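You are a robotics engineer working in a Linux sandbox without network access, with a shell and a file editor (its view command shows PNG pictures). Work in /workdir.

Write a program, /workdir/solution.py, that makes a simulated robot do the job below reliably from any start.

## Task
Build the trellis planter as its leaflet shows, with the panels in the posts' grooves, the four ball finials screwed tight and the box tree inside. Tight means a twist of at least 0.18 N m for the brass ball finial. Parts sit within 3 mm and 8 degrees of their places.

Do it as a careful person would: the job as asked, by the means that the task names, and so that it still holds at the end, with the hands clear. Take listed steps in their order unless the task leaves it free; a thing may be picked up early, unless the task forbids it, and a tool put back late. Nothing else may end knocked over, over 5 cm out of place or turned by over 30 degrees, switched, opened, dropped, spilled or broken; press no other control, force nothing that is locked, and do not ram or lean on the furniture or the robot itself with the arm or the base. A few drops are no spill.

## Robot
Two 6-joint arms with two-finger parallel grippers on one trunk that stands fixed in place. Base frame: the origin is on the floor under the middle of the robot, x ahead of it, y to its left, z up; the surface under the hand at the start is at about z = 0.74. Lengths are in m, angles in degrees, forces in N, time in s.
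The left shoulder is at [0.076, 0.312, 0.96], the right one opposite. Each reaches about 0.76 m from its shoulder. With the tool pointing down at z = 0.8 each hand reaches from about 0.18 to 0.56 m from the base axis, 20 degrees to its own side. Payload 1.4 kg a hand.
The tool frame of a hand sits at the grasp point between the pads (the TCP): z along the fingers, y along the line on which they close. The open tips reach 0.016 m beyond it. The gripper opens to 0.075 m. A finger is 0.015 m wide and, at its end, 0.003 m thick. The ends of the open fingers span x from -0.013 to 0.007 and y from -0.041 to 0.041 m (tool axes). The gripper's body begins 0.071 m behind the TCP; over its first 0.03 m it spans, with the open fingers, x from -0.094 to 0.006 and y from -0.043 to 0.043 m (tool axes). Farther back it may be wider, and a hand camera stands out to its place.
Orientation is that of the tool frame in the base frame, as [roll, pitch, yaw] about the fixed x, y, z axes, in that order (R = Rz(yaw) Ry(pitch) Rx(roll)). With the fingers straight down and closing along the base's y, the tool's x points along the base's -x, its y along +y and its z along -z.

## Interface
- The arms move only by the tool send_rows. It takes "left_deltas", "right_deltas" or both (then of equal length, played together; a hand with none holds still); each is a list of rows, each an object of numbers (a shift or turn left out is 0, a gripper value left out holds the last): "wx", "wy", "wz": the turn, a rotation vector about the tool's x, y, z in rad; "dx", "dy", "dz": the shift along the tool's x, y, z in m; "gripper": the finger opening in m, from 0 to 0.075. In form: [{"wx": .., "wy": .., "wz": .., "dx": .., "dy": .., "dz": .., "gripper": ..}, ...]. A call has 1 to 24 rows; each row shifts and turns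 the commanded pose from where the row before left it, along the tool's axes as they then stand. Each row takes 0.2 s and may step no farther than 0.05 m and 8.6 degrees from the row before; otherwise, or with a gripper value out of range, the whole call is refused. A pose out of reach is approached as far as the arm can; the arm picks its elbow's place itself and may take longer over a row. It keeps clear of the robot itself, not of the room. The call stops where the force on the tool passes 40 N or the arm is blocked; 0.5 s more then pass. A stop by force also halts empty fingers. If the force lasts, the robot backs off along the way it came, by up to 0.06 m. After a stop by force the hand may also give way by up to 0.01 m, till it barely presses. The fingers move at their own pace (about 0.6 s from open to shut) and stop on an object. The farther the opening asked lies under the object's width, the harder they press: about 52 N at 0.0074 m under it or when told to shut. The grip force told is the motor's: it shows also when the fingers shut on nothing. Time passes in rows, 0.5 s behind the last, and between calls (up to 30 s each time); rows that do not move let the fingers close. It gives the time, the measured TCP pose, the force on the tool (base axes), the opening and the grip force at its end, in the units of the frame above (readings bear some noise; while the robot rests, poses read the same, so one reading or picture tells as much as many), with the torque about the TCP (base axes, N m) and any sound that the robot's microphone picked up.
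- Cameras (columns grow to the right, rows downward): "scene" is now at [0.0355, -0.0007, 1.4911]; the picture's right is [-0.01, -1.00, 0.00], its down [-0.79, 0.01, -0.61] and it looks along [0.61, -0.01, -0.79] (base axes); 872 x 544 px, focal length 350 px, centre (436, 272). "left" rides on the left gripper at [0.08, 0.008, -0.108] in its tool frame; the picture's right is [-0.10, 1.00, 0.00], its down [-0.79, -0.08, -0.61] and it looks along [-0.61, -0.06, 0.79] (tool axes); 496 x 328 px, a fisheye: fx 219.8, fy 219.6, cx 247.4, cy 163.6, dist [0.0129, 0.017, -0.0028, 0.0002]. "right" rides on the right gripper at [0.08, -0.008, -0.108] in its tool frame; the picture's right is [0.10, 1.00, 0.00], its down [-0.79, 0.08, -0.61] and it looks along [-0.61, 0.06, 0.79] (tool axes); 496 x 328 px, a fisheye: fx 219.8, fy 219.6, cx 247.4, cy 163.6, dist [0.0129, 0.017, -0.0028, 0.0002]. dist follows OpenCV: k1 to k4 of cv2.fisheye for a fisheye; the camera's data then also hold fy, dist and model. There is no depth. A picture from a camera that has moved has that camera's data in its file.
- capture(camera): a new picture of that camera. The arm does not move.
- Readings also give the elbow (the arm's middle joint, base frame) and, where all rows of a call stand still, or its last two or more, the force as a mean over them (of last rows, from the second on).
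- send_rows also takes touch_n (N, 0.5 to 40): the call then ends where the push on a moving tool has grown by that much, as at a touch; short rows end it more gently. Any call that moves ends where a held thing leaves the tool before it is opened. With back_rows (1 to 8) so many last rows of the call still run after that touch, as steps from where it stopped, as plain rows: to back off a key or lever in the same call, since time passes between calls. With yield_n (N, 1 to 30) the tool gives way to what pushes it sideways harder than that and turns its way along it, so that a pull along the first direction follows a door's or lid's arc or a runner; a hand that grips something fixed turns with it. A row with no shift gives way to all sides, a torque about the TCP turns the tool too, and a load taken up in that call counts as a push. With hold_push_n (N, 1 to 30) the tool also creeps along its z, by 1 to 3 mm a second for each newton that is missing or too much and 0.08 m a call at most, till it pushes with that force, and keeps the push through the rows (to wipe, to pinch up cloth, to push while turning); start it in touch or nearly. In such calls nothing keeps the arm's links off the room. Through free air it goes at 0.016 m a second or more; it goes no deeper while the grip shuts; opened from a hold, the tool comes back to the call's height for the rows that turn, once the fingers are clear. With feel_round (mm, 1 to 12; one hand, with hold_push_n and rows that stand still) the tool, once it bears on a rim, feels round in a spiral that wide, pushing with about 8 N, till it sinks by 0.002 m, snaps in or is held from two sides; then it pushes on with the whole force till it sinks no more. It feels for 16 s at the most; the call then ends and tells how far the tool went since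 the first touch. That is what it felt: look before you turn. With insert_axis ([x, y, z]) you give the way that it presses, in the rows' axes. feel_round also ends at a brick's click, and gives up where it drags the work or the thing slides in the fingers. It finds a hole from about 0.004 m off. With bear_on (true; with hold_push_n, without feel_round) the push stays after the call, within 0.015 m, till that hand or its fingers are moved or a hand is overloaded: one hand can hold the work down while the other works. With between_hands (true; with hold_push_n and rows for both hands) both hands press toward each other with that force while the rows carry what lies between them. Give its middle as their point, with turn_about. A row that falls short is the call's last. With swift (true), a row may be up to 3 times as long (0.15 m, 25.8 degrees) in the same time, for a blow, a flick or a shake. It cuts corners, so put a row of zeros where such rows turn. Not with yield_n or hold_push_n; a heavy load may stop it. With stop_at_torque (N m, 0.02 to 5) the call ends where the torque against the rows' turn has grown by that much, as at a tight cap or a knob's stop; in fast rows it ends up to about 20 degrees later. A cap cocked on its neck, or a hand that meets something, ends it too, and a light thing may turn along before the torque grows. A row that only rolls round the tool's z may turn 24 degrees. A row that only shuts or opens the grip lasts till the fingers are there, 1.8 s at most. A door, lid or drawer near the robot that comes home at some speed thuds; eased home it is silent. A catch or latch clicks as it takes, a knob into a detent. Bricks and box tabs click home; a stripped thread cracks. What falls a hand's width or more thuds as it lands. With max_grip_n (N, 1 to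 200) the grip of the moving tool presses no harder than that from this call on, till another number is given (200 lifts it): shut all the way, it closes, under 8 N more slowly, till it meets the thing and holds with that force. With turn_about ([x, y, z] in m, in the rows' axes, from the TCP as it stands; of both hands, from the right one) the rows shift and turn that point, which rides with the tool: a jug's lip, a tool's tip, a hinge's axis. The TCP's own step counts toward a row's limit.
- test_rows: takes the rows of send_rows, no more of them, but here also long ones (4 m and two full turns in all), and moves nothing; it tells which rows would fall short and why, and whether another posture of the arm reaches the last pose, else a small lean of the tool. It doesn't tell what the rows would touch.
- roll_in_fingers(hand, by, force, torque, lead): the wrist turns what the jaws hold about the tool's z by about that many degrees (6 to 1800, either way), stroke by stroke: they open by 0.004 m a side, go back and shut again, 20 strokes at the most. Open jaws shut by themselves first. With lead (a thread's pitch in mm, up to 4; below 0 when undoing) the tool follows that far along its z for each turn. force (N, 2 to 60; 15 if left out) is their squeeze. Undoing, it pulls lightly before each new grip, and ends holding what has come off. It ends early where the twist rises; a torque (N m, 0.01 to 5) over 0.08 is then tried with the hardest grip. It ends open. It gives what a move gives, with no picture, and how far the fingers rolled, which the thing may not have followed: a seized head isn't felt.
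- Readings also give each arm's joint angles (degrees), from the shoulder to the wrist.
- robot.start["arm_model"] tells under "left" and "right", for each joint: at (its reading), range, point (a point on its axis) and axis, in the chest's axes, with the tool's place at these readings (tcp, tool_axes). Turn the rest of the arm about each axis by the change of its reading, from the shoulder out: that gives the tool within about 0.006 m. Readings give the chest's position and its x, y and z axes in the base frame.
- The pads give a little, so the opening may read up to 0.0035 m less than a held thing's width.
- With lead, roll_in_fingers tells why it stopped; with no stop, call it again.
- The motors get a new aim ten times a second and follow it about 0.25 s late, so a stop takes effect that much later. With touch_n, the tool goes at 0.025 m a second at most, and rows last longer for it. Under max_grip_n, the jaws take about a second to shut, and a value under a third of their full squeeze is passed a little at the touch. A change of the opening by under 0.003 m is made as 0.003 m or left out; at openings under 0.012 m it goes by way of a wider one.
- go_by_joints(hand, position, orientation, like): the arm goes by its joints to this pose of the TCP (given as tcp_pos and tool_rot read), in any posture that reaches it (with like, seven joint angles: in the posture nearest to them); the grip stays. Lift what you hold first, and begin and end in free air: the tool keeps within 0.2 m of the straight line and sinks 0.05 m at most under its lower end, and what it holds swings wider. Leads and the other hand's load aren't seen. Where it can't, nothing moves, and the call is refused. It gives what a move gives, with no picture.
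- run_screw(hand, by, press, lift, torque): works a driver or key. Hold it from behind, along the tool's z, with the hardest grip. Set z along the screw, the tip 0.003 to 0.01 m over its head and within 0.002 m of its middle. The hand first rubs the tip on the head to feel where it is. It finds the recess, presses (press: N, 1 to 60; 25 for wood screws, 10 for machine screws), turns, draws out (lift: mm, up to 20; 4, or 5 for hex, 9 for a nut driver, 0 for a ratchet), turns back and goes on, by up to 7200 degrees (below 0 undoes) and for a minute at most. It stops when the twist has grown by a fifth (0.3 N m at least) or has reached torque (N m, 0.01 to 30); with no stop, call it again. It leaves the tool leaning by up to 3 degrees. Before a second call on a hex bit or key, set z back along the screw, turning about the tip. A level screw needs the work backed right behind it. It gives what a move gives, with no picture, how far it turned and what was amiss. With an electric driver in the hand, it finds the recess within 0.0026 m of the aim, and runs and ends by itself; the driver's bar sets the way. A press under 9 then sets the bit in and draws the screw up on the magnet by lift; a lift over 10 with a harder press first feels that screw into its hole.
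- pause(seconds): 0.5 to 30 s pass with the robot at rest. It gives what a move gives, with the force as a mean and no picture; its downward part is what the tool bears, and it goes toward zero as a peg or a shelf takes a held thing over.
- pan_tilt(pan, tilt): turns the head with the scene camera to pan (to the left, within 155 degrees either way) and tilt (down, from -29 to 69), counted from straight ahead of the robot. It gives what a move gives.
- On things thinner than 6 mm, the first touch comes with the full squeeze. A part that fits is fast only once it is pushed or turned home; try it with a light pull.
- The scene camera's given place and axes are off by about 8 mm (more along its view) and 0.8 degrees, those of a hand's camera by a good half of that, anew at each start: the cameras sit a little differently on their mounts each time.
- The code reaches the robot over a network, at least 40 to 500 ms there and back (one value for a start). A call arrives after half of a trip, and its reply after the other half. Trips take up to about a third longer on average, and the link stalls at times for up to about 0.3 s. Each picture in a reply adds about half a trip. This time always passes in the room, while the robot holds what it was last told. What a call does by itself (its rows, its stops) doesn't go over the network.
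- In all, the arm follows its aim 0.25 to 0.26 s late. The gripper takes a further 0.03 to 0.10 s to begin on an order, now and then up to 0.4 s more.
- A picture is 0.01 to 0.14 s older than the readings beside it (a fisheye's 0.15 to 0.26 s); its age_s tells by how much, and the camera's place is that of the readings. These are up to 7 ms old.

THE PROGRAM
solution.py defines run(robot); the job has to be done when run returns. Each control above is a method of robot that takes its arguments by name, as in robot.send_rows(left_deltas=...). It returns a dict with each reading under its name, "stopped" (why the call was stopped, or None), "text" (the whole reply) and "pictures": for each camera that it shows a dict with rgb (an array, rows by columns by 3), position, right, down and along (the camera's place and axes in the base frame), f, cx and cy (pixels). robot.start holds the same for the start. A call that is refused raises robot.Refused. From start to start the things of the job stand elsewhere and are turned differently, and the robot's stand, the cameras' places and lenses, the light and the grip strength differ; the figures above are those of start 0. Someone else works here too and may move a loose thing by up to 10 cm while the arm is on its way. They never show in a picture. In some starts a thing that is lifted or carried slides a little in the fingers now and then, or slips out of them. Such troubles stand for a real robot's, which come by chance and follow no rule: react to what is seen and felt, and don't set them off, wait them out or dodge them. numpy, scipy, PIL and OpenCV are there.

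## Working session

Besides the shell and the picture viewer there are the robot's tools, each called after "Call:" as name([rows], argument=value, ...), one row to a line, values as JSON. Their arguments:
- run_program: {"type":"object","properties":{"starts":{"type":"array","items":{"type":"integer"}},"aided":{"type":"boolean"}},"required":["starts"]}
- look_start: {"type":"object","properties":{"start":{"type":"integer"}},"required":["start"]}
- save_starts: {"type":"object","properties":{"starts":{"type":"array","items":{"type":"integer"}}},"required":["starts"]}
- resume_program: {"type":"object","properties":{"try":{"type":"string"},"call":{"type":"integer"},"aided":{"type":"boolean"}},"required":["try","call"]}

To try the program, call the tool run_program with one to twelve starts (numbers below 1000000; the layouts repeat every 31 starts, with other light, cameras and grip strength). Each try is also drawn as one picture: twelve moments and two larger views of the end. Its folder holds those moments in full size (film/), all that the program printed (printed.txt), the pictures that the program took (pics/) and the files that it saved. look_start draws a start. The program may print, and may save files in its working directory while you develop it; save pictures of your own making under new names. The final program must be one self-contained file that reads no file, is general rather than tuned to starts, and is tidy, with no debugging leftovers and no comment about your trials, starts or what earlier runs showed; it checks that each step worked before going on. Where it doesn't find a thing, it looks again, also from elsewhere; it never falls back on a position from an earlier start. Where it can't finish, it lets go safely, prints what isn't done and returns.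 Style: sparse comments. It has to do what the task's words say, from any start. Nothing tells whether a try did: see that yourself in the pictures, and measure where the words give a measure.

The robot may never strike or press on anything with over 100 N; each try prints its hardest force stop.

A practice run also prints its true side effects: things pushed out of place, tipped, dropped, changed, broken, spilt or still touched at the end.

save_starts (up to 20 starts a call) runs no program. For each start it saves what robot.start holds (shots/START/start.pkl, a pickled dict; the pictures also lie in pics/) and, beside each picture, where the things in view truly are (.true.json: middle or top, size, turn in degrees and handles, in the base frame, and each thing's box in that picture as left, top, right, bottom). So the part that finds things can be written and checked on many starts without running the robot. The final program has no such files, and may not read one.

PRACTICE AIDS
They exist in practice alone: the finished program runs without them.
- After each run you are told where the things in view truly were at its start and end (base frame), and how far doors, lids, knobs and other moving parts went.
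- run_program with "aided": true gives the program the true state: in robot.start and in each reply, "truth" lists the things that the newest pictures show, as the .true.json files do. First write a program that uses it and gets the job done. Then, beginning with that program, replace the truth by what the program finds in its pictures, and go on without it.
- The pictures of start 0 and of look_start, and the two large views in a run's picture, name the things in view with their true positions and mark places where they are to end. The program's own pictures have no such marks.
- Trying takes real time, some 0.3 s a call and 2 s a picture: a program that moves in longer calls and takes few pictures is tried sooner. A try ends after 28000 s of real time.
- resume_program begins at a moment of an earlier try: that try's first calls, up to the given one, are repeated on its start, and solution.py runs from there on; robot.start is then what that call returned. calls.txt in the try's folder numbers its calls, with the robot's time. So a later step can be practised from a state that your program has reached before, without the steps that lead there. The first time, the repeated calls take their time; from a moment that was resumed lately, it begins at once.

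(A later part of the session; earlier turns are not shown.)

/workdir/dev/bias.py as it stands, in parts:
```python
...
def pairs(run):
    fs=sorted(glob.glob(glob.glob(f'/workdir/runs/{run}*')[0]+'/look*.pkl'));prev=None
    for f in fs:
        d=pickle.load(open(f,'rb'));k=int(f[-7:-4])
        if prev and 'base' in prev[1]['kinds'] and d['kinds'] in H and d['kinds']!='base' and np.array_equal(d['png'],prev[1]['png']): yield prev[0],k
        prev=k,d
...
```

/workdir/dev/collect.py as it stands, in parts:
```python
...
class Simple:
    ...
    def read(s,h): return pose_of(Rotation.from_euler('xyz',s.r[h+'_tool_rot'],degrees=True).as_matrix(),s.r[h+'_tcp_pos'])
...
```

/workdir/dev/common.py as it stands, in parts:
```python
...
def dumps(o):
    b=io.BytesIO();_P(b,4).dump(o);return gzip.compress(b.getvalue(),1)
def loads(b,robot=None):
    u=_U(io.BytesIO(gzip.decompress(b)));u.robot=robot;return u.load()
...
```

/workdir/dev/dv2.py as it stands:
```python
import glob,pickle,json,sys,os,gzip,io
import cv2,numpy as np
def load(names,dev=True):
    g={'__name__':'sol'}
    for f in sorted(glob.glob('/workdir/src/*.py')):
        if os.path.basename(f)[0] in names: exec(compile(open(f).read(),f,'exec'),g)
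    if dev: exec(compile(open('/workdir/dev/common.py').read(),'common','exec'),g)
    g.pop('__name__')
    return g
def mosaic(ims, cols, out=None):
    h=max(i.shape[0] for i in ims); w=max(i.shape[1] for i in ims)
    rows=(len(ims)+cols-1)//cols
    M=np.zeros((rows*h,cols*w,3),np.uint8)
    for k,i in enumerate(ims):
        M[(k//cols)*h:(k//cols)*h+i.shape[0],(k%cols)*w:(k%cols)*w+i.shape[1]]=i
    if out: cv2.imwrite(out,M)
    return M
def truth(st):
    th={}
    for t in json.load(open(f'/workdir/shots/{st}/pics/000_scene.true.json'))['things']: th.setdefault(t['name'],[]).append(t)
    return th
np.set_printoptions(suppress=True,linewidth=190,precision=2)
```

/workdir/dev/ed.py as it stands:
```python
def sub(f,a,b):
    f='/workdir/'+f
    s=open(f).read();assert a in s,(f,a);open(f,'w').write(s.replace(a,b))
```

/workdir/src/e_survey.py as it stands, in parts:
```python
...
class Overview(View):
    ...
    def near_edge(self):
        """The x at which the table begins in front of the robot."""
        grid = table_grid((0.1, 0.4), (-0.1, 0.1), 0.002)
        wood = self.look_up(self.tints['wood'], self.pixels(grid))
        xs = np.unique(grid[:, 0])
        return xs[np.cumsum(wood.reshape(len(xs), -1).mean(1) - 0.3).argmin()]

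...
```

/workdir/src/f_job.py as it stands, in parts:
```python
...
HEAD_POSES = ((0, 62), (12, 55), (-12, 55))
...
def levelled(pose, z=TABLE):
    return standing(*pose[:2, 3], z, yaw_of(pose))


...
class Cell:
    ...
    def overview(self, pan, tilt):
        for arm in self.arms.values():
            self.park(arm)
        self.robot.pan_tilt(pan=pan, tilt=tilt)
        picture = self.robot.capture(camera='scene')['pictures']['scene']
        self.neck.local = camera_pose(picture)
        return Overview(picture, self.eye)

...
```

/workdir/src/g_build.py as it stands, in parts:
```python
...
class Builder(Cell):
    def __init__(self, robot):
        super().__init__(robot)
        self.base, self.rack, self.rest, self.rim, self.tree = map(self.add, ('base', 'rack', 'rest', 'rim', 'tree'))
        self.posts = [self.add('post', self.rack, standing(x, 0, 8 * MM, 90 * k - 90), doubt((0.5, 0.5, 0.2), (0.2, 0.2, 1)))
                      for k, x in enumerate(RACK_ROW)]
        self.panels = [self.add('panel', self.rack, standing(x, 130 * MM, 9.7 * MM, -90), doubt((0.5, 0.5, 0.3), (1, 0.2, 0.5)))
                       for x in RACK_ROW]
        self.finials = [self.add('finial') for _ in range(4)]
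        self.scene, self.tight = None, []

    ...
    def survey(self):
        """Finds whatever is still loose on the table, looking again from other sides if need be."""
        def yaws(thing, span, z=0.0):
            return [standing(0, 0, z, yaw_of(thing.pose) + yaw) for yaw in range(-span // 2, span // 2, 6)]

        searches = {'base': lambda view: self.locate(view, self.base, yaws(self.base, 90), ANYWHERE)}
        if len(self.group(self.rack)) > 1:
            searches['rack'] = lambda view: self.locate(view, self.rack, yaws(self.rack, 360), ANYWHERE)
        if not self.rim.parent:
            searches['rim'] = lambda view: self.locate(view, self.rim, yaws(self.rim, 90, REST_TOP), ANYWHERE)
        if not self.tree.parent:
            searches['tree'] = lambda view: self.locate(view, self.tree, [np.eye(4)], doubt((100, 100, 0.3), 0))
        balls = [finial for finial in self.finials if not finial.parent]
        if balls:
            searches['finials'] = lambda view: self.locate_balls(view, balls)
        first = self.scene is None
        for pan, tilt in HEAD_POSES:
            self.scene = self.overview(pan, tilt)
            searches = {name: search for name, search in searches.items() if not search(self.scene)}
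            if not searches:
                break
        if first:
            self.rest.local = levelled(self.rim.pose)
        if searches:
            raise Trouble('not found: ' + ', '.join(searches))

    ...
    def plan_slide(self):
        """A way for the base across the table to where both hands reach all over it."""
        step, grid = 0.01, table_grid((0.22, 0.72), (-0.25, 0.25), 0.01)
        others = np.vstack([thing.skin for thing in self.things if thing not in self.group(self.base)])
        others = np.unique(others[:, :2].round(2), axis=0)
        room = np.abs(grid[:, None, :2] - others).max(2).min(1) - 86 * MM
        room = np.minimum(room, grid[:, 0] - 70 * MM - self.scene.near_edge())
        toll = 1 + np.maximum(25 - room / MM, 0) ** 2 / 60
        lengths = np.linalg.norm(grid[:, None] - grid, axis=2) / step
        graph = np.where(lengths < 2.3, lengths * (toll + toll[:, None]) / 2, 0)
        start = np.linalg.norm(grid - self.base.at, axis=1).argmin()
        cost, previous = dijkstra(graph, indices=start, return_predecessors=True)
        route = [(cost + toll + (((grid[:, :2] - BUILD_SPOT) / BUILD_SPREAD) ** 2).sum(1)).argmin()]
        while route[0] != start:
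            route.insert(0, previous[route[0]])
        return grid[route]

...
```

```bash
cd /workdir; for s in 0 3 9 17 29; do echo "##### $s"; grep -E '^(==|way|hover|stroke|seen|felt|down|seated|rolled|TROUBLE|   !!)' runs/023_start$s/printed.txt | sed -n '/== post 1/,$p' | cut -c1-220 > /tmp/p$s.txt; wc -l /tmp/p$s.txt; done; sed -n '/== panel 3/,$p' /tmp/p0.txt
```

```text
##### 0
81 /tmp/p0.txt
##### 3
131 /tmp/p3.txt
##### 9
74 /tmp/p9.txt
##### 17
82 /tmp/p17.txt
##### 29
86 /tmp/p29.txt
== panel 3 call 309
way left [8.3 -0.3 80.0 | -175.7 19.9 1.5] [0.0 -56.0 26.0 | 0.0 0.0 180.0]
hover 0.0 0.0 [0.7 3.3 96.9 | 0.3 0.2 0.1] TRUE [ 60.   -1.1 122.5] yaw 0 tilt 0
stroke [-1.7 1.9 83.6 | 0.4 0.2 -0.5]
seen [-2.5 1.0 83.7 | 0.3 0.1 -0.9] TRUE [ 57.1   0.  109.5] yaw -1 tilt 3
hover 0.0013000000000000002 0.0 [-0.7 3.4 92.1 | -0.1 -0.4 -0.0] TRUE [ 60.   -2.1 116.5] yaw 0 tilt 3
stroke [-0.5 1.6 83.9 | 0.5 0.1 -0.0]
seen [-0.9 1.4 84.8 | 0.5 0.2 -0.3] TRUE [ 58.   -2.  109.5] yaw 0 tilt 3
hover -0.0013000000000000002 0.0 [1.2 1.2 95.2 | 0.3 -0.0 0.2] TRUE [ 57.9  -4.  119.5] yaw 0 tilt 2
stroke [-2.6 1.8 85.0 | 0.1 0.9 -0.5]
seen [-2.8 1.0 84.5 | 0.0 0.8 -0.8] TRUE [ 57.   -2.  108.5] yaw -1 tilt 5
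hover 0.0 0.0 [-1.2 3.4 92.5 | 0.3 -0.0 0.3] TRUE [ 60.   -2.1 116.5] yaw 0 tilt 5
stroke [-0.8 1.9 83.7 | 0.3 0.3 -0.1]
seen [-1.2 1.6 85.1 | 0.4 -0.0 -0.3] TRUE [ 58.   -2.  108.5] yaw 0 tilt 4
hover 0.0026000000000000003 0.0 [-1.1 0.4 93.7 | -0.1 -0.6 -0.0] TRUE [ 57.   -2.  116.5] yaw 0 tilt 4
stroke [-6.3 -0.3 82.8 | -0.4 0.7 0.2]
seen [-6.6 -1.2 82.7 | -0.5 0.6 0.2] TRUE [ 56.1   0.1 105.5] yaw 0 tilt 8
hover 0.0 0.0013000000000000002 [-5.2 0.9 96.8 | 0.5 0.6 0.7] TRUE [ 57.   -1.  119.5] yaw 1 tilt 7
stroke [-6.3 3.1 84.2 | 0.6 0.9 -0.2]
seen [-6.0 2.1 83.9 | 0.5 0.6 -0.4] TRUE [ 58.1  -0.  105.5] yaw 0 tilt 8
hover 0.0 -0.0013000000000000002 [-4.8 -0.4 92.4 | -0.4 0.7 0.7] TRUE [ 56.   -0.9 113.5] yaw 1 tilt 7
stroke [-5.6 2.4 83.8 | -0.1 1.0 -0.5]
seen [-6.3 1.6 84.3 | -0.1 0.9 -0.7] TRUE [ 58.1  -0.  105.5] yaw -1 tilt 8
hover -0.0026000000000000003 0.0 [-5.8 2.1 96.5 | 0.6 1.4 0.6] TRUE [ 58.   -1.  117.5] yaw 1 tilt 7
stroke [-6.1 3.2 86.1 | 0.7 1.6 0.5]
seen [-6.8 2.0 85.7 | 0.6 1.6 0.5] TRUE [ 58.   -1.  105.5] yaw 1 tilt 8
hover 0.0013000000000000002 0.0013000000000000002 [-6.1 0.7 93.0 | -0.1 0.7 0.4] TRUE [ 57.   -1.  113.5] yaw 1 tilt 8
stroke [-6.7 1.8 83.8 | 0.4 1.1 -0.5]
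seen [-7.3 1.9 85.3 | 0.5 1.1 -0.6] TRUE [ 58.1  -0.  105.5] yaw -1 tilt 8
hover 0.0013000000000000002 -0.0013000000000000002 [-6.5 2.2 92.2 | -0.0 0.6 0.7] TRUE [ 59.1  -0.1 112.5] yaw 1 tilt 8
stroke [-7.1 4.4 84.8 | 0.4 1.1 -0.2]
seen [-7.0 4.0 86.1 | 0.5 0.8 -0.4] TRUE [ 60.1  -0.1 106.5] yaw 0 tilt 8
hover -0.0013000000000000002 0.0013000000000000002 [-5.9 2.9 97.2 | 0.9 0.4 0.8] TRUE [ 59.   -1.1 116.5] yaw 1 tilt 7
stroke [-9.1 -0.1 85.3 | 0.1 1.9 0.2]
seen [-9.6 -0.7 85.7 | 0.1 1.9 -0.0] TRUE [ 56.1   0.1 104.5] yaw 0 tilt 9
hover -0.0013000000000000002 -0.0013000000000000002 [-8.2 -0.8 94.7 | -0.3 1.1 1.0] TRUE [ 56.1   0.1 113.5] yaw 1 tilt 9
stroke [-8.5 0.9 85.1 | -0.2 1.7 0.3]
seen [-9.0 0.5 86.4 | -0.2 1.8 0.0] TRUE [ 57.1   0.  105.5] yaw 0 tilt 9
TROUBLE panel 3 the panel does not go in call 398
```

```bash
cd /workdir; for s in 3 9 17 29; do echo "##### $s"; sed -n '/== finial 1/,$p' /tmp/p$s.txt | cut -c1-260 | head -40; done
```

```text
##### 3
== finial 1 call 404
hover 0.0 0.0 [0.5 -0.6 13.5 | 0.1 0.0 -0.4] TRUE [-56.  -55.  139.5] yaw 14 tilt 1
stroke [-0.6 -0.4 6.1 | -0.1 0.2 -0.2]
   !! 422 send_rows stopped in row 3 (right hand): it sank and bears again, or is held from two sides; the commanded pose is now the measured one ['the right tool went since the first touch: [0.0011, -0.0005, -0.0053]', 
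felt True [0.4 -0.3 1.5 | 0.2 -0.8 0.2] TRUE [-56.  -56.  127.5] yaw 14 tilt 0
seated finial 0.75 [0.1 -0.2 1.4 | 0.0 0.0 -0.0] TRUE [-56.  -56.  127.5] yaw 13 tilt 0
== finial 2 call 428
hover 0.0 0.0 [1.5 0.7 12.5 | 0.0 -0.6 0.0] TRUE [-58.   56.  138.5] yaw -14 tilt 2
stroke [0.1 -0.5 1.7 | -0.2 -0.1 0.0]
   !! 447 send_rows None ['the right tool went since the first touch: [0.0001, -0.0001, -0.0005]']
felt False [1.1 -0.5 1.2 | -0.5 -2.3 0.8] TRUE [-56.   56.  127.5] yaw -17 tilt 0
hover 0.0015 0.0 [0.2 -0.3 1.1 | 0.3 1.0 -0.3] TRUE [-56.   56.  127.5] yaw -19 tilt 0
stroke [0.3 -0.4 0.3 | 0.2 0.3 -0.2]
   !! 455 send_rows None ['the right tool went since the first touch: [-0.0001, 0.0, -0.0005]']
felt False [1.6 -0.5 0.8 | -0.7 -2.2 -0.4] TRUE [-56.   56.  127.5] yaw -22 tilt 0
hover -0.0015 0.0 [0.8 -0.5 0.9 | -0.2 -0.2 -0.1] TRUE [-56.   56.  127.5] yaw -21 tilt 0
stroke [1.0 -0.4 -0.0 | -0.2 -0.5 -0.1]
   !! 463 send_rows None ['the right tool went since the first touch: [0.0, -0.0001, -0.0005]']
felt False [1.8 -0.6 1.0 | -0.5 -3.0 0.5] TRUE [-56.   56.  127.5] yaw -21 tilt 0
hover 0.0 0.0 [0.4 -0.4 1.2 | 0.2 0.6 -0.0] TRUE [-56.   56.  127.5] yaw -22 tilt 0
stroke [0.5 -0.5 0.1 | 0.0 -0.0 -0.1]
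   !! 471 send_rows None ['the right tool went since the first touch: [0.0, -0.0001, -0.0005]']
felt False [1.5 -0.5 1.1 | -0.5 -2.5 0.2] TRUE [-56.   56.  127.5] yaw -22 tilt 0
hover 0.003 0.0 [0.0 -0.3 1.2 | 0.3 1.3 0.1] TRUE [-56.   56.  127.5] yaw -22 tilt 0
stroke [0.2 -0.2 0.4 | 0.1 0.6 0.1]
   !! 479 send_rows None ['the right tool went since the first touch: [0.0, 0.0, -0.0005]']
felt False [1.5 -0.5 1.0 | -0.5 -2.0 -0.1] TRUE [-56.   55.  127.5] yaw -22 tilt 0
hover 0.0 0.0015 [0.5 -0.4 1.3 | -0.0 0.4 0.1] TRUE [-55.   56.  128.5] yaw -22 tilt 0
stroke [1.3 -0.4 -0.6 | -0.2 -0.3 0.0]
   !! 487 send_rows None ['the right tool went since the first touch: [0.0, -0.0001, -0.0005]']
felt False [1.8 -0.8 1.0 | -0.9 -3.1 0.4] TRUE [-55.   56.  127.5] yaw -22 tilt 0
hover 0.0 -0.0015 [0.8 -0.4 1.0 | -0.0 0.1 0.7] TRUE [-56.   56.1 128.5] yaw -22 tilt 0
stroke [1.6 -2.1 0.6 | -0.1 -0.2 0.2]
   !! 495 send_rows None ['the right tool went since the first touch: [-0.0001, -0.0001, -0.0005]']
felt False [2.0 -0.5 1.0 | -0.4 -3.4 -0.3] TRUE [-56.   56.1 127.5] yaw -23 tilt 0
hover -0.003 0.0 [-0.1 -0.5 2.1 | -0.1 0.2 0.0] TRUE [-54.9  54.1 131.5] yaw -22 tilt 1
stroke [3.6 -0.9 -2.0 | -0.3 -1.3 0.1]
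   !! 503 send_rows None ['the right tool went since the first touch: [0.0, -0.0001, -0.0005]']
felt False [2.4 -0.6 0.8 | -0.8 -4.2 1.0] TRUE [-55.   57.1 127.5] yaw -22 tilt 0
hover 0.0015 0.0015 [-0.6 -0.3 2.4 | -0.1 1.2 0.5] TRUE [-54.9  53.2 134.5] yaw -21 tilt 2
##### 9
== finial 1 call 375
hover 0.0 0.0 [0.0 -0.6 12.9 | -0.0 -0.1 0.4] TRUE [ 55.2 -56.5 140.5] yaw -43 tilt 1
stroke [-1.2 -0.3 0.5 | -0.0 0.2 -0.0]
   !! 393 send_rows None ['the right tool went since the first touch: [-0.0002, 0.0, -0.0002]']
felt False [-0.5 -0.9 -0.1 | -0.6 -1.2 -0.4] TRUE [ 56.1 -55.4 127.5] yaw 44 tilt 0
TROUBLE finial 1 the base is not where it was call 397
##### 17
== finial 1 call 359
hover 0.0 0.0 [1.6 -1.2 14.0 | -0.3 0.1 -0.0] TRUE [ 54.  -56.  140.5] yaw -18 tilt 1
stroke [0.8 -0.5 1.8 | -0.1 0.1 0.2]
   !! 378 send_rows None ['the right tool went since the first touch: [-0.0001, -0.0001, -0.0003]']
TROUBLE finial 1 the base is not where it was call 380
##### 29
== finial 1 call 386
hover 0.0 0.0 [-2.7 -0.8 9.9 | -0.0 0.2 -0.6] TRUE [-54.8  54.1 135.5] yaw 27 tilt 2
stroke [-0.7 -0.5 2.0 | -0.0 0.2 -0.2]
   !! 404 send_rows None ['the right tool went since the first touch: [0.0, 0.0, -0.0004]']
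felt False [0.5 -0.4 1.0 | -0.2 -1.5 -0.2] TRUE [-56.7  55.3 127.5] yaw 27 tilt 0
hover 0.0015 0.0 [1.3 0.2 14.2 | -0.2 0.2 0.3] TRUE [-57.6  56.4 140.5] yaw 28 tilt 1
stroke [0.2 -0.2 2.5 | -0.1 0.2 0.1]
   !! 412 send_rows None ['the right tool went since the first touch: [0.0, 0.0, -0.0003]']
felt False [0.3 -0.1 1.2 | 0.2 -1.3 -0.7] TRUE [-56.7  55.3 127.5] yaw 27 tilt 0
hover -0.0015 0.0 [-1.6 2.3 13.7 | 0.1 -0.2 0.4] TRUE [-57.   52.3 140.5] yaw 28 tilt 1
stroke [-2.1 0.5 6.0 | 0.0 -0.3 0.1]
   !! 420 send_rows stopped in row 3 (right hand): it sank and bears again, or is held from two sides; the commanded pose is now the measured one ['the right tool went since the first touch: [0.0016, 0.0017, -0.0053]', '
felt True [0.1 -0.4 1.4 | 0.1 -0.7 -0.2] TRUE [-56.7  55.3 127.5] yaw 28 tilt 0
seated finial 0.59 [0.0 -0.2 0.7 | 0.0 0.0 -0.0] TRUE [-56.7  55.3 127.5] yaw 28 tilt 0
== finial 2 call 426
TROUBLE finial 2 the base is not where it was call 443
```

```bash
cd /workdir; ls -la --time-style=full-iso runs/023_start*/printed.txt runs/023_start*/film.png; ls -la --time-style=full-iso runs/023_start0 | head -30; nproc; cat dev/mv.py dev/show.py dev/common.py
```

```text
-rw-r--r-- 1 agent agent 1693016 1970-01-01 00:00:00.000000000 +0000 runs/023_start0/film.png
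-rw-r--r-- 1 agent agent   25579 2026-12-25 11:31:11.446022899 +0000 runs/023_start0/printed.txt
-rw-r--r-- 1 agent agent 1570733 1970-01-01 00:00:00.000000000 +0000 runs/023_start17/film.png
-rw-r--r-- 1 agent agent   23853 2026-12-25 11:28:11.834016335 +0000 runs/023_start17/printed.txt
-rw-r--r-- 1 agent agent 1564716 1970-01-01 00:00:00.000000000 +0000 runs/023_start29/film.png
-rw-r--r-- 1 agent agent   26483 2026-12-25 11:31:55.766024519 +0000 runs/023_start29/printed.txt
-rw-r--r-- 1 agent agent 1787645 1970-01-01 00:00:00.000000000 +0000 runs/023_start3/film.png
-rw-r--r-- 1 agent agent   35556 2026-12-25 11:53:52.942072661 +0000 runs/023_start3/printed.txt
-rw-r--r-- 1 agent agent 1647494 1970-01-01 00:00:00.000000000 +0000 runs/023_start9/film.png
-rw-r--r-- 1 agent agent   22439 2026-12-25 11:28:17.070016526 +0000 runs/023_start9/printed.txt
total 15092736
drwxr-xr-x  4 agent agent    12288 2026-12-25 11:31:57.670024589 +0000 .
drwxr-xr-x 39 agent agent     4096 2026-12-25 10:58:05.317950308 +0000 ..
-rw-r--r--  1 agent agent     8421 1970-01-01 00:00:00.000000000 +0000 calls.txt
drwxr-xr-x  2 agent agent     4096 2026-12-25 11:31:57.618024587 +0000 film
-rw-r--r--  1 agent agent  1693016 1970-01-01 00:00:00.000000000 +0000 film.png
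-rw-r--r--  1 agent agent   297117 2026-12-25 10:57:41.227744815 +0000 look001.pkl
-rw-r--r--  1 agent agent   298682 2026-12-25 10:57:43.876249647 +0000 look002.pkl
-rw-r--r--  1 agent agent   298958 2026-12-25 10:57:46.033949603 +0000 look003.pkl
-rw-r--r--  1 agent agent   269086 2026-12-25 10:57:48.529308870 +0000 look004.pkl
-rw-r--r--  1 agent agent   269544 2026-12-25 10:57:50.585684817 +0000 look005.pkl
-rw-r--r--  1 agent agent   269535 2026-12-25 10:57:52.563517489 +0000 look006.pkl
-rw-r--r--  1 agent agent 68263223 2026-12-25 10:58:00.013950114 +0000 look007.pkl
-rw-r--r--  1 agent agent 82519921 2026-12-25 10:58:14.133950630 +0000 look008.pkl
-rw-r--r--  1 agent agent 82556726 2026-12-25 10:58:21.197950888 +0000 look009.pkl
-rw-r--r--  1 agent agent 82562668 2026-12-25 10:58:28.493951155 +0000 look010.pkl
-rw-r--r--  1 agent agent 82116596 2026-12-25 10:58:52.533952034 +0000 look011.pkl
-rw-r--r--  1 agent agent 82131276 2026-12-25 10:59:04.069952455 +0000 look012.pkl
-rw-r--r--  1 agent agent 82128196 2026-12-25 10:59:13.069952784 +0000 look013.pkl
-rw-r--r--  1 agent agent 82126262 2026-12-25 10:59:30.265953413 +0000 look014.pkl
-rw-r--r--  1 agent agent 82156491 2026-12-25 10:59:42.689953867 +0000 look015.pkl
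-rw-r--r--  1 agent agent 82220126 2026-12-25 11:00:00.081954503 +0000 look016.pkl
-rw-r--r--  1 agent agent 82242879 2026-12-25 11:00:09.589954850 +0000 look017.pkl
-rw-r--r--  1 agent agent 82240054 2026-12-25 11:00:18.325955169 +0000 look018.pkl
-rw-r--r--  1 agent agent 82231258 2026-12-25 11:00:36.473955833 +0000 look019.pkl
-rw-r--r--  1 agent agent 82236316 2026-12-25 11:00:50.105956331 +0000 look020.pkl
-rw-r--r--  1 agent agent 82260748 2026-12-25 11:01:03.573956823 +0000 look021.pkl
-rw-r--r--  1 agent agent 82244036 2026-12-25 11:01:19.665957411 +0000 look022.pkl
-rw-r--r--  1 agent agent 82234681 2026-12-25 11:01:29.805957782 +0000 look023.pkl
-rw-r--r--  1 agent agent 82232829 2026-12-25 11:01:40.221958163 +0000 look024.pkl
2
from dv2 import *
globals().update(load('ab'))
def moves(pat):
    for r in sorted(glob.glob(f'/workdir/runs/{pat}*')):
        if os.path.exists(r+'/moves.pkl'):
            for m in pickle.load(open(r+'/moves.pkl','rb')): m['run']=r.split('/')[-1];yield m
if __name__=='__main__':
    rows={}
    for m in moves(sys.argv[1]):
        A,B,E=(forward(m['side'],q) for q in (m['start'],m['path'][-1],m['end']))
        d=(B-A)[:3,3]*1000;e=(E-B)[:3,3]*1000
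        kind=('free' if m['k'].get('free',True) else 'touch','long' if np.linalg.norm(d)>45 else ('down' if d[2]<0 else 'up')+('>15' if np.linalg.norm(d)>15 else '<15'),m['held'])
        rows.setdefault(kind,[]).append(np.r_[e,m['end']-m['path'][-1]])
    for k in sorted(rows,key=str):
        r=np.array(rows[k]);print('%-34s'%(k,),'%3d'%len(r),'mean',r.mean(0)[:3],'rms',np.sqrt((r**2).mean(0)))
"""show.py run k1 k2 ... [-s scale] [-b x0,y0,x1,y1] [-c cols] [-r refit] [-n no overlay]"""
from dv2 import *
import argparse
globals().update(load('abcdefg'))
def get(run,k,which='after'):
    d=pickle.load(open(glob.glob(f'/workdir/runs/{run}*')[0]+'/look%03d.pkl'%k,'rb'))
    job,cam,bodies,screens=loads(d[which])
    pic=dict(rgb=cv2.imdecode(d['png'],1),f=d['focal'][0],fy=d['focal'][1],cx=d['centre'][0]+.5,cy=d['centre'][1]+.5,dist=d['dist'])
    return job,View(pic,cam),bodies,screens,d
if __name__=='__main__':
    p=argparse.ArgumentParser();p.add_argument('run');p.add_argument('k',nargs='+',type=int);p.add_argument('-s',type=float,default=1.5);p.add_argument('-b');p.add_argument('-c',type=int,default=2);p.add_argument('-r',action='store_true');p.add_argument('-n',action='store_true');p.add_argument('-p',action='store_true')
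    a=p.parse_args();ims=[]
    for k in a.k:
        job,v,bodies,screens,d=get(a.run,k,'blob' if a.r or a.p else 'after')
        if a.r: print(k,job.estimate.find(v,bodies,screens),d['a'])
        im=overlay(v,[] if a.n else bodies,screens,a.s)
        if a.b:
            b=[int(float(x)*a.s) for x in a.b.split(',')];im=im[b[1]:b[3],b[0]:b[2]].copy()
        cv2.putText(im,'%d %.2f'%(k,d['a']),(4,16),0,.55,(0,255,255),1,cv2.LINE_AA);ims.append(im)
    mosaic(ims,min(a.c,len(ims)),'/workdir/v/a.png')

# ================= dev only
import pickle, gzip, io, base64, time as _time
def _shapes():
    return {id(s):k for k,s in SHAPES.items()}
class _P(pickle.Pickler):
    def persistent_id(self,o):
        if isinstance(o,type) and globals().get(o.__name__) is o and o.__name__[0]!='_' and o.__name__ not in('Rotation','ConvexHull'): return ('c',o.__name__)
        if type(o).__name__=='_Rec': return ('r','')
        if type(o).__name__=='Shape' and id(o) in _shapes(): return ('s',_shapes()[id(o)])
class _U(pickle.Unpickler):
    robot=None
    def persistent_load(self,p):
        return globals()[p[1]] if p[0]=='c' else SHAPES[p[1]] if p[0]=='s' else self.robot
def dumps(o):
    b=io.BytesIO();_P(b,4).dump(o);return gzip.compress(b.getvalue(),1)
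def loads(b,robot=None):
    u=_U(io.BytesIO(gzip.decompress(b)));u.robot=robot;return u.load()
def overlay(view,bodies,screens,s=2):
    im=cv2.resize((255*(np.clip(view.rgb,0,255)/255)**.75).astype(np.uint8)[...,::-1],None,fx=s,fy=s,interpolation=cv2.INTER_CUBIC)
    for b in bodies:
        e=Edges(view,b,screens).measure(1.4)
        if not len(e.uv): continue
        for p,k in zip(e.uv,(np.abs(e.misses())<1)&(e.strength>.3)):
            cv2.circle(im,tuple(np.int32((p+.5)*s*16-8).tolist()),10 if s<3 else 16,(255,255,0) if k else (255,0,255),-1,cv2.LINE_AA,4)
    return im
def brief(T):
    r=Rotation.from_matrix(T[:3,:3]).as_euler('xyz',degrees=True)
    return '[%.1f %.1f %.1f | %.1f %.1f %.1f]'%(*(T[:3,3]*1000),*r)
```

```bash
cd /workdir; for s in 9 17 29; do echo "### $s"; sed -n '/== rim/,$p' runs/023_start$s/printed.txt | grep -E '^(==|   look|TROUBLE|hover|stroke|felt|seated)' | cut -c1-150 | tail -32; done
```

```text
### 9
== rim call 349
   look 138 call 354 rim 0.89 moved [-4.  -2.1 -0. ] [0.  0.3 0.2] (0.2s)
   look 139 call 356 rim 0.87 moved [0.4 2.4 2.3] [-0.1 -0.1  0.1] (0.2s)
   look 140 call 358 rim 0.87 moved [-0.3 -1.   0.2] [-0.1  0.   0. ] (0.2s)
   look 141 call 362 rim 0.91 moved [0.2 0.1 0.4] [-0.1 -0.  -0.1] (0.2s)
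   look 142 call 366 base+panel+post 0.72 moved [ 1.3 -0.3  0.1] [0.1 0.1 0.9] (0.7s)
   look 143 call 366 rim 0.84 moved [0.1 0.  0.1] [ 0.  -0.1  0. ] (0.2s)
   look 144 call 368 base+panel+post 0.72 moved [-0.5 -0.1  1. ] [ 0.1  0.2 -0.7] (0.7s)
   look 145 call 368 rim 0.87 moved [ 0.  0. -0.] [0. 0. 0.] (0.1s)
hover 0.0 0.0 [-0.6 0.1 27.9 | -0.0 -0.4 0.8] TRUE [ -0.9  -1.1 139. ] yaw 1 tilt 0
stroke [-1.3 0.8 10.4 | 0.1 0.3 0.2]
   look 146 call 370 base+panel+post 0.61 moved [-0.8 -0.8  0.2] [-0.1 -0.   0.1] (0.7s)
   look 147 call 370 rim 0.87 moved [-0.  0.  0.] [0. 0. 0.] (0.2s)
   look 148 call 375 base+panel+post+rim 0.83 moved [-0.2  1.6 -0.1] [ 0.1  0.1 -0.3] (0.7s)
seated rim 0.90 [0.4 -0.2 -0.9 | -0.0 -0.1 0.4] TRUE [ -1.   -0.1 112. ] yaw 0 tilt 0
== finial 1 call 375
   look 149 call 377 finial 0.84 moved [-4.3  2.7 -0.3] [0.  0.1 0. ] (0.1s)
   look 150 call 379 finial 0.79 moved [0.4 0.3 0.4] [-0.  -0.1 -0. ] (0.1s)
   look 151 call 381 finial 0.79 moved [0.  0.7 0.4] [-0.  -0.1 -0. ] (0.1s)
   look 152 call 385 finial 0.72 moved [-0.4  0.   0.3] [-0. -0.  0.] (0.2s)
   look 153 call 389 base+panel+post+rim 0.74 moved [1.5 0.1 2.2] [ 0.2 -0.1 -0.1] (0.8s)
   look 154 call 389 finial 0.67 moved [-0.1 -0.1  0.1] [-0.  0. -0.] (0.1s)
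   look 155 call 391 base+panel+post+rim 0.74 moved [-0.5  0.5  0.2] [ 0.   0.1 -0.1] (0.8s)
   look 156 call 391 finial 0.68 moved [-0.  -0.   0.2] [-0.  -0.1 -0. ] (0.1s)
hover 0.0 0.0 [0.0 -0.6 12.9 | -0.0 -0.1 0.4] TRUE [ 55.2 -56.5 140.5] yaw -43 tilt 1
stroke [-1.2 -0.3 0.5 | -0.0 0.2 -0.0]
   look 157 call 395 base+panel+post+rim 0.69 moved [-1.1 -0.6 -0.8] [-0.1  0.2  0. ] (0.8s)
   look 158 call 395 finial 0.61 moved [-0.1  0.   0.1] [ 0.  0. -0.] (0.1s)
felt False [-0.5 -0.9 -0.1 | -0.6 -1.2 -0.4] TRUE [ 56.1 -55.4 127.5] yaw 44 tilt 0
   look 159 call 397 base+panel+post+rim 0.38 moved [0. 0. 0.] [0. 0. 0.] (0.8s)
   look 160 call 397 base+panel+post+rim 0.44 moved [0. 0. 0.] [0. 0. 0.] (0.8s)
TROUBLE finial 1 the base is not where it was call 397
### 17
== rim call 334
   look 149 call 337 rim 0.87 moved [-1.4 -3.3  4.6] [-0.5 -0.4 -0.2] (0.2s)
   look 150 call 339 rim 0.84 moved [ 1.  -0.7  2.9] [-0.4 -0.1  0.3] (0.2s)
   look 151 call 341 rim 0.81 moved [-0.9 -3.   1. ] [-0.2 -0.  -0.4] (0.2s)
   look 152 call 346 rim 0.85 moved [ 0.2  0.3 -0.2] [-0.3  0.1  0.2] (0.2s)
   look 153 call 350 base+panel+post 0.72 moved [-0.9  1.  -0.2] [ 0.2  0.1 -0.3] (0.7s)
   look 154 call 350 rim 0.87 moved [-0.  -0.1  0.1] [ 0.1  0.1 -0. ] (0.2s)
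   look 155 call 352 base+panel+post 0.66 moved [ 0.5 -0.6  0.3] [ 0.  -0.   0.1] (0.7s)
   look 156 call 352 rim 0.86 moved [-0.  0.  0.] [-0.  0.  0.] (0.2s)
hover 0.0 0.0 [-0.4 0.1 29.8 | -0.3 -0.2 -0.1] TRUE [ -1.  -1. 141.] yaw -1 tilt 0
stroke [0.7 -0.6 13.6 | -0.2 -0.3 0.1]
   look 157 call 354 base+panel+post 0.56 moved [ 0.4  0.1 -0.3] [ 0.   0.  -0.1] (0.7s)
   look 158 call 354 rim 0.86 moved [-0. -0.  0.] [ 0.  0. -0.] (0.2s)
   look 159 call 359 base+panel+post+rim 0.79 moved [-1.4  0.8 -0.7] [ 0.2  0.2 -0. ] (0.8s)
seated rim 0.87 [0.1 -0.4 0.7 | -0.0 0.1 -0.2] TRUE [  1.  -0. 112.] yaw -1 tilt 0
== finial 1 call 359
   look 160 call 362 finial 0.75 moved [-14.6  -1.5  -0.5] [0.  0.5 0. ] (0.1s)
   look 161 call 364 finial 0.69 moved [-1.2 -0.2  0.1] [0. 0. 0.] (0.1s)
   look 162 call 366 finial 0.66 moved [-0.2  0.2  0.2] [0. 0. 0.] (0.1s)
   look 163 call 370 finial 0.74 moved [-0.2  0.4  0.4] [ 0.1 -0.1  0. ] (0.2s)
   look 164 call 374 base+panel+post+rim 0.53 moved [0. 0. 0.] [0. 0. 0.] (0.8s)
   look 165 call 374 base+panel+post+rim 0.58 moved [-1.6  3.9  1.2] [0.5 0.5 0.3] (0.9s)
   look 166 call 374 finial 0.52 moved [-0.1 -0.1  0.2] [-0.1 -0.  -0. ] (0.1s)
   look 167 call 376 base+panel+post+rim 0.58 moved [-0.5  0.2 -0.1] [ 0.   0.1 -0. ] (0.7s)
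   look 168 call 376 finial 0.59 moved [ 0.  -0.1  0.2] [-0. -0. -0.] (0.1s)
hover 0.0 0.0 [1.6 -1.2 14.0 | -0.3 0.1 -0.0] TRUE [ 54.  -56.  140.5] yaw -18 tilt 1
stroke [0.8 -0.5 1.8 | -0.1 0.1 0.2]
   look 169 call 380 base+panel+post+rim 0.55 moved [0. 0. 0.] [0. 0. 0.] (0.7s)
   look 170 call 380 base+panel+post+rim 0.55 moved [0. 0. 0.] [0. 0. 0.] (0.9s)
TROUBLE finial 1 the base is not where it was call 380
### 29
   look 166 call 406 finial 0.62 moved [-0.1  0.   0.3] [ 0.  -0.1  0. ] (0.1s)
felt False [0.5 -0.4 1.0 | -0.2 -1.5 -0.2] TRUE [-56.7  55.3 127.5] yaw 27 tilt 0
   look 167 call 408 base+panel+post+rim 0.70 moved [0.9 0.9 1.1] [ 0.2 -0.2  0. ] (0.6s)
   look 168 call 408 finial 0.63 moved [-0.3  0.  -0.1] [-0.1  0.1  0. ] (0.1s)
   look 169 call 410 base+panel+post+rim 0.70 moved [-0.2 -0.1 -0. ] [-0.   0.  -0.2] (0.7s)
   look 170 call 410 finial 0.66 moved [-0.  0.  0.] [-0.  0.  0.] (0.1s)
hover 0.0015 0.0 [1.3 0.2 14.2 | -0.2 0.2 0.3] TRUE [-57.6  56.4 140.5] yaw 28 tilt 1
stroke [0.2 -0.2 2.5 | -0.1 0.2 0.1]
   look 171 call 414 base+panel+post+rim 0.67 moved [-0.2 -0.  -0.7] [-0.1  0.   0.3] (0.7s)
   look 172 call 414 finial 0.63 moved [0.  0.  0.3] [ 0.  -0.1  0. ] (0.1s)
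felt False [0.3 -0.1 1.2 | 0.2 -1.3 -0.7] TRUE [-56.7  55.3 127.5] yaw 27 tilt 0
   look 173 call 416 base+panel+post+rim 0.72 moved [0.1 1.  0.8] [ 0.1 -0.1  0.1] (0.7s)
   look 174 call 416 finial 0.61 moved [ 0. -0. -0.] [-0.  -0.1  0. ] (0.1s)
   look 175 call 418 base+panel+post+rim 0.67 moved [ 1.  -1.5 -0.2] [-0.  -0.  -0.4] (0.8s)
   look 176 call 418 finial 0.67 moved [ 0. -0. -0.] [-0.  -0.1  0. ] (0.1s)
hover -0.0015 0.0 [-1.6 2.3 13.7 | 0.1 -0.2 0.4] TRUE [-57.   52.3 140.5] yaw 28 tilt 1
stroke [-2.1 0.5 6.0 | 0.0 -0.3 0.1]
   look 177 call 422 base+panel+post+rim 0.68 moved [-0.5  0.9 -0.5] [-0.   0.   0.2] (0.7s)
   look 178 call 422 finial 0.61 moved [0.1 0.  0. ] [ 0.  -0.1 -0. ] (0.1s)
felt True [0.1 -0.4 1.4 | 0.1 -0.7 -0.2] TRUE [-56.7  55.3 127.5] yaw 28 tilt 0
   look 179 call 426 base+finial+panel+post+rim 0.71 moved [0.2 0.4 0.1] [ 0.   0.  -0.1] (0.7s)
seated finial 0.59 [0.0 -0.2 0.7 | 0.0 0.0 -0.0] TRUE [-56.7  55.3 127.5] yaw 28 tilt 0
== finial 2 call 426
   look 180 call 429 finial 0.89 moved [-5.9 -3.4 -0.3] [-0.   0.2 -0. ] (0.2s)
   look 181 call 431 finial 0.78 moved [-1.4  0.3 -0. ] [ 0.  0. -0.] (0.2s)
   look 182 call 433 finial 0.76 moved [-0.2  0.5  0.4] [-0. -0. -0.] (0.2s)
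   look 183 call 437 finial 0.61 moved [-0.8 -0.1  0.1] [-0.1  0.  -0. ] (0.2s)
   look 184 call 441 base+finial+panel+post+rim 0.58 moved [-1.1 -0.5  0.6] [ 0.   0.  -0.1] (1.0s)
   look 185 call 441 finial 0.62 moved [-0.3  0.1  0.4] [0. 0. 0.] (0.1s)
   look 186 call 443 base+finial+panel+post+rim 0.51 moved [0. 0. 0.] [0. 0. 0.] (1.0s)
   look 187 call 443 base+finial+panel+post+rim 0.53 moved [0. 0. 0.] [0. 0. 0.] (1.0s)
TROUBLE finial 2 the base is not where it was call 443
```

```bash
cd /workdir; df -h /workdir | tail -1; du -sh runs/* | sort -h | tail -12; cat dev/dv2.py dev/ed.py
```

```text
/dev/vda        252G   77G  5.1G  94% /
33M	runs/012_start19
43M	runs/019_start19
43M	runs/019_start26
43M	runs/019_start9
43M	runs/020_start17
198M	runs/020_start29
432M	runs/020_start9
13G	runs/023_start17
13G	runs/023_start9
15G	runs/023_start0
15G	runs/023_start29
20G	runs/023_start3
import glob,pickle,json,sys,os,gzip,io
import cv2,numpy as np
def load(names,dev=True):
    g={'__name__':'sol'}
    for f in sorted(glob.glob('/workdir/src/*.py')):
        if os.path.basename(f)[0] in names: exec(compile(open(f).read(),f,'exec'),g)
    if dev: exec(compile(open('/workdir/dev/common.py').read(),'common','exec'),g)
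    g.pop('__name__')
    return g
def mosaic(ims, cols, out=None):
    h=max(i.shape[0] for i in ims); w=max(i.shape[1] for i in ims)
    rows=(len(ims)+cols-1)//cols
    M=np.zeros((rows*h,cols*w,3),np.uint8)
    for k,i in enumerate(ims):
        M[(k//cols)*h:(k//cols)*h+i.shape[0],(k%cols)*w:(k%cols)*w+i.shape[1]]=i
    if out: cv2.imwrite(out,M)
    return M
def truth(st):
    th={}
    for t in json.load(open(f'/workdir/shots/{st}/pics/000_scene.true.json'))['things']: th.setdefault(t['name'],[]).append(t)
    return th
np.set_printoptions(suppress=True,linewidth=190,precision=2)
def sub(f,a,b):
    f='/workdir/'+f
    s=open(f).read();assert a in s,(f,a);open(f,'w').write(s.replace(a,b))
```

```bash
cd /workdir; cat > dev/slim.py <<'E'
from dv2 import *
import re
globals().update(load('abcdefg'))
class Edge_:
    pass
def slim(b):
    o=loads(b);job=o[0]
    if job.scene is not None and not isinstance(job.scene,float): job.table_edge=float(job.scene.near_edge());job.scene=None
    return dumps(o)
for s,first,count in [(int(a.split(':')[0]),a.split(':')[1],int(a.split(':')[2])) for a in sys.argv[1:]]:
    r=f'/workdir/runs/023_start{s}'
    t=open(r+'/printed.txt').read()
    ks=[int(k) for k in re.findall(r'look (\d+) call',t[t.index('== '+first):])][:count]
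    for f in sorted(glob.glob(r+'/look*.pkl')):
        if int(f[-7:-4]) not in ks: os.remove(f)
    for k in ks:
        f=r+'/look%03d.pkl'%k;d=pickle.load(open(f,'rb'));d['blob']=slim(d['blob']);d['after']=slim(d['after']);pickle.dump(d,open(f,'wb'))
    for f in glob.glob(r+'/state_*.bin'):
        if any(n in f for n in('finial1','panel3','rim')): b=slim(open(f,'rb').read());open(f,'wb').write(b)
        else: os.remove(f)
E
cd dev; (time python slim.py "0:panel 3:22" "9:finial 1:12" "3:finial 1:12") & (python slim.py "17:finial 1:12" "29:finial 1:40"); wait; df -h /workdir | tail -1; du -sh ../runs/023*
```

```text
/dev/vda        252G  2.7G   79G   4% /
53M	../runs/023_start0
42M	../runs/023_start17
55M	../runs/023_start29
52M	../runs/023_start3
41M	../runs/023_start9
real	0m34.972s
user	0m21.937s
sys	0m7.006s
```

```bash
cd /workdir/dev; python - <<'E'
from ed import sub
sub('src/g_build.py',"self.scene, self.tight = None, []","self.table_edge, self.tight = None, []")
sub('src/g_build.py',"""        first = self.scene is None
        for pan, tilt in HEAD_POSES:
            self.scene = self.overview(pan, tilt)
            searches = {name: search for name, search in searches.items() if not search(self.scene)}
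            if not searches:
                break
        if first:
            self.rest.local = levelled(self.rim.pose)
""","""        for pan, tilt in HEAD_POSES:
            view = self.overview(pan, tilt)
            searches = {name: search for name, search in searches.items() if not search(view)}
            if not searches:
                break
        if self.table_edge is None:
            self.table_edge, self.rest.local = view.near_edge(), levelled(self.rim.pose)
""")
sub('src/g_build.py',"self.scene.near_edge())","self.table_edge)")
E
ls ../runs/023_start0/*.pkl | head -30; python show.py 023_start17 165 167 169 170 -s 1.5
```

```text
../runs/023_start0/look113.pkl
../runs/023_start0/look114.pkl
../runs/023_start0/look115.pkl
../runs/023_start0/look116.pkl
../runs/023_start0/look117.pkl
../runs/023_start0/look118.pkl
../runs/023_start0/look119.pkl
../runs/023_start0/look120.pkl
../runs/023_start0/look121.pkl
../runs/023_start0/look122.pkl
../runs/023_start0/look123.pkl
../runs/023_start0/look124.pkl
../runs/023_start0/look125.pkl
../runs/023_start0/look126.pkl
../runs/023_start0/look127.pkl
../runs/023_start0/look128.pkl
../runs/023_start0/look129.pkl
../runs/023_start0/look130.pkl
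../runs/023_start0/look131.pkl
../runs/023_start0/look132.pkl
../runs/023_start0/look133.pkl
../runs/023_start0/look134.pkl
../runs/023_start0/moves.pkl
```

View /workdir/v/a.png

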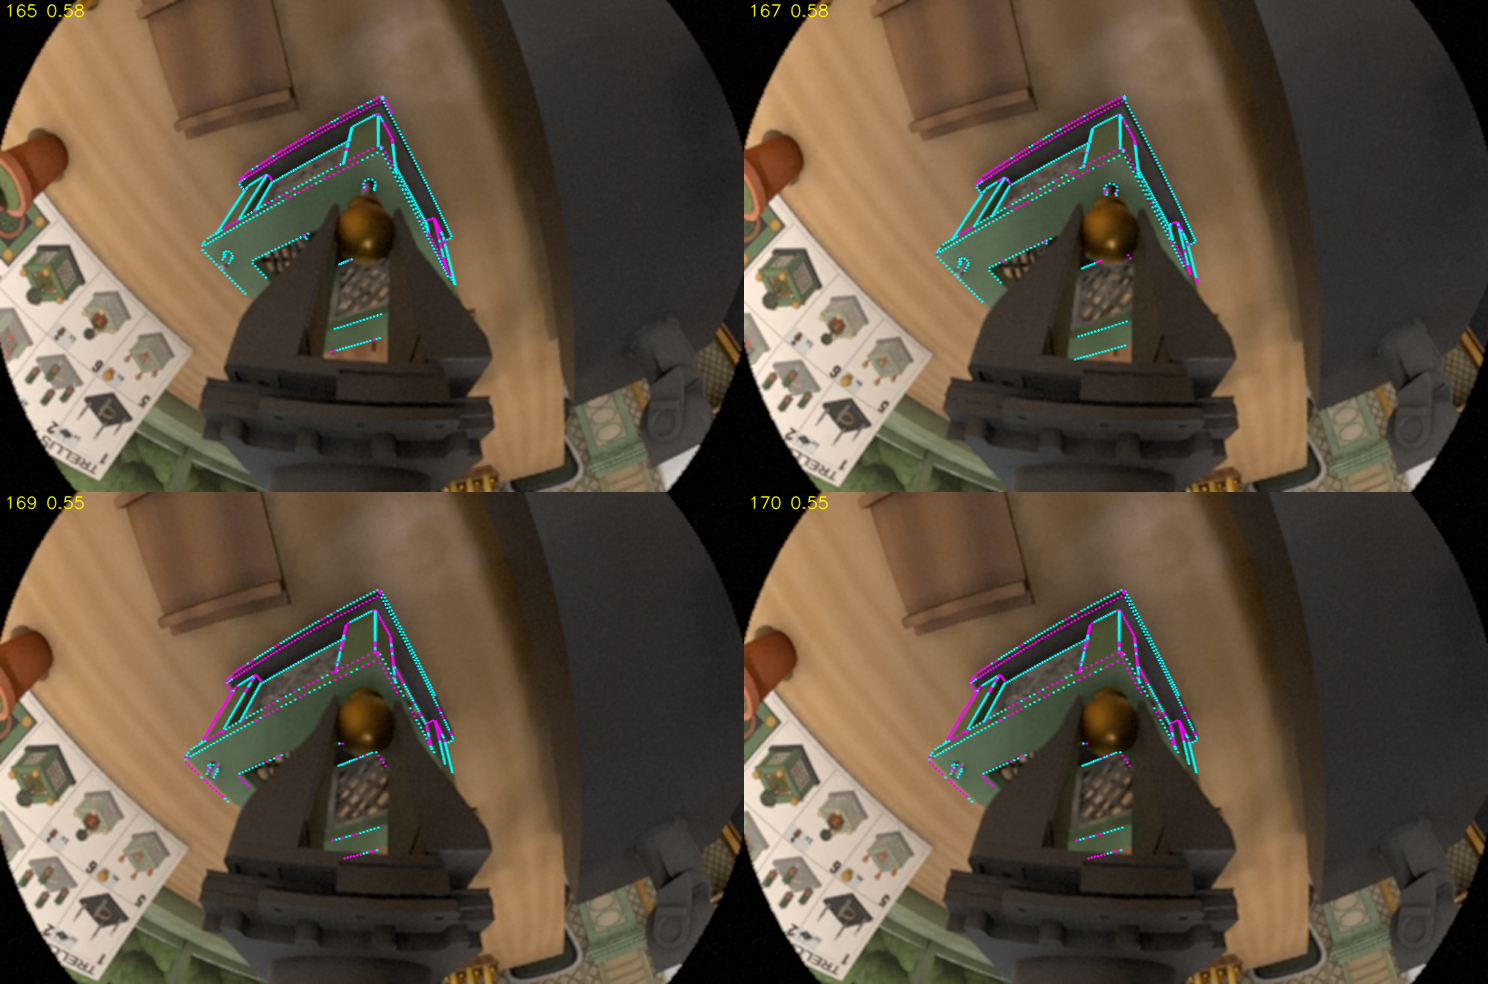

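```bash
cd /workdir/dev; sed -n '/== panel 3/,$p' ../runs/023_start0/printed.txt | head -40 | cut -c1-150; python show.py 023_start0 116 119 120 122 -s 1.5
```

```text
== panel 3 call 309
plan 12.869406017540726
way left [8.3 -0.3 80.0 | -175.7 19.9 1.5] [0.0 -56.0 26.0 | 0.0 0.0 180.0]
   look 113 call 313 panel+rack 0.92 moved [0.4 0.4 0.1] [ 0.1 -0.  -0.2] (0.3s)
   look 114 call 315 panel+rack 0.96 moved [-0.1  0.1  0.1] [ 0.  -0.   0.3] (0.3s)
   look 115 call 317 panel+rack 0.95 moved [-0.4  0.  -0.6] [-0.   0.1 -0.2] (0.3s)
   look 116 call 322 panel 0.94 moved [0.  0.  0.4] [-0.2 -0.4  0.2] (0.2s)
   look 117 call 326 base+panel+post 0.86 moved [-0.9 -3.6  1.3] [-0.5  0.1 -0. ] (0.6s)
   look 118 call 326 panel 0.74 moved [-0.2  0.1 -0.1] [ 0.1  0.1 -0.1] (0.1s)
   look 119 call 328 base+panel+post 0.88 moved [0.9 0.6 0. ] [-0.   0.  -0.2] (0.6s)
   look 120 call 328 panel 0.75 moved [-0.2  0.1  0.1] [ 0.   0.2 -0.1] (0.1s)
hover 0.0 0.0 [0.7 3.3 96.9 | 0.3 0.2 0.1] TRUE [ 60.   -1.1 122.5] yaw 0 tilt 0
stroke [-1.7 1.9 83.6 | 0.4 0.2 -0.5]
   look 121 call 330 base+panel+post 0.87 moved [-1.4 -1.2 -0.2] [-0.1  0.1  0.2] (0.6s)
   look 122 call 330 panel 0.68 moved [0.1 0.1 0. ] [ 0.  -0.2 -0.1] (0.1s)
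seen [-2.5 1.0 83.7 | 0.3 0.1 -0.9] TRUE [ 57.1   0.  109.5] yaw -1 tilt 3
   look 123 call 332 base+panel+post 0.86 moved [-0.5  0.  -0.4] [-0.   0.1 -0.1] (0.6s)
   look 124 call 332 panel 0.68 moved [0.1 0.  0.2] [ 0. -0. -0.] (0.1s)
   look 125 call 334 base+panel+post 0.88 moved [1.8 1.  0.6] [-0.1 -0.   0.1] (0.6s)
   look 126 call 334 panel 0.72 moved [0.4 0.  0.2] [ 0.  -0.3 -0. ] (0.1s)
hover 0.0013000000000000002 0.0 [-0.7 3.4 92.1 | -0.1 -0.4 -0.0] TRUE [ 60.   -2.1 116.5] yaw 0 tilt 3
stroke [-0.5 1.6 83.9 | 0.5 0.1 -0.0]
   look 127 call 336 base+panel+post 0.88 moved [-0.9 -0.3 -0.7] [-0.   0.1  0.2] (0.6s)
   look 128 call 336 panel 0.72 moved [0.1 0.  0.2] [ 0. -0. -0.] (0.1s)
seen [-0.9 1.4 84.8 | 0.5 0.2 -0.3] TRUE [ 58.   -2.  109.5] yaw 0 tilt 3
   look 129 call 338 base+panel+post 0.87 moved [-0.4 -0.4  0.4] [-0.1 -0.  -0. ] (0.6s)
   look 130 call 338 panel 0.66 moved [0.3 0.  0.4] [ 0.  -0.6  0. ] (0.1s)
   look 131 call 340 base+panel+post 0.86 moved [ 0.1 -0.2 -0.1] [ 0.   0.1 -0.2] (0.7s)
   look 132 call 340 panel 0.65 moved [-0.2  0.   0.1] [ 0. -0. -0.] (0.1s)
hover -0.0013000000000000002 0.0 [1.2 1.2 95.2 | 0.3 -0.0 0.2] TRUE [ 57.9  -4.  119.5] yaw 0 tilt 2
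stroke [-2.6 1.8 85.0 | 0.1 0.9 -0.5]
   look 133 call 342 base+panel+post 0.85 moved [-0.8 -1.1  0.6] [-0.1  0.   0.3] (0.7s)
   look 134 call 342 panel 0.73 moved [0.3 0.  0.2] [ 0.  -0.1 -0. ] (0.1s)
seen [-2.8 1.0 84.5 | 0.0 0.8 -0.8] TRUE [ 57.   -2.  108.5] yaw -1 tilt 5
   look 135 call 344 base+panel+post 0.88 moved [-0.9  0.5 -0.9] [ 0.1  0.1 -0.1] (0.6s)
   look 136 call 344 panel 0.69 moved [0.5 0.  0.2] [ 0.  -0.2 -0. ] (0.1s)
   look 137 call 346 base+panel+post 0.86 moved [ 1.4 -0.5  1.1] [-0.1 -0.1 -0.1] (0.7s)
   look 138 call 346 panel 0.66 moved [0.9 0.  0.2] [ 0.  -0.4 -0. ] (0.1s)
hover 0.0 0.0 [-1.2 3.4 92.5 | 0.3 -0.0 0.3] TRUE [ 60.   -2.1 116.5] yaw 0 tilt 5
stroke [-0.8 1.9 83.7 | 0.3 0.3 -0.1]
```

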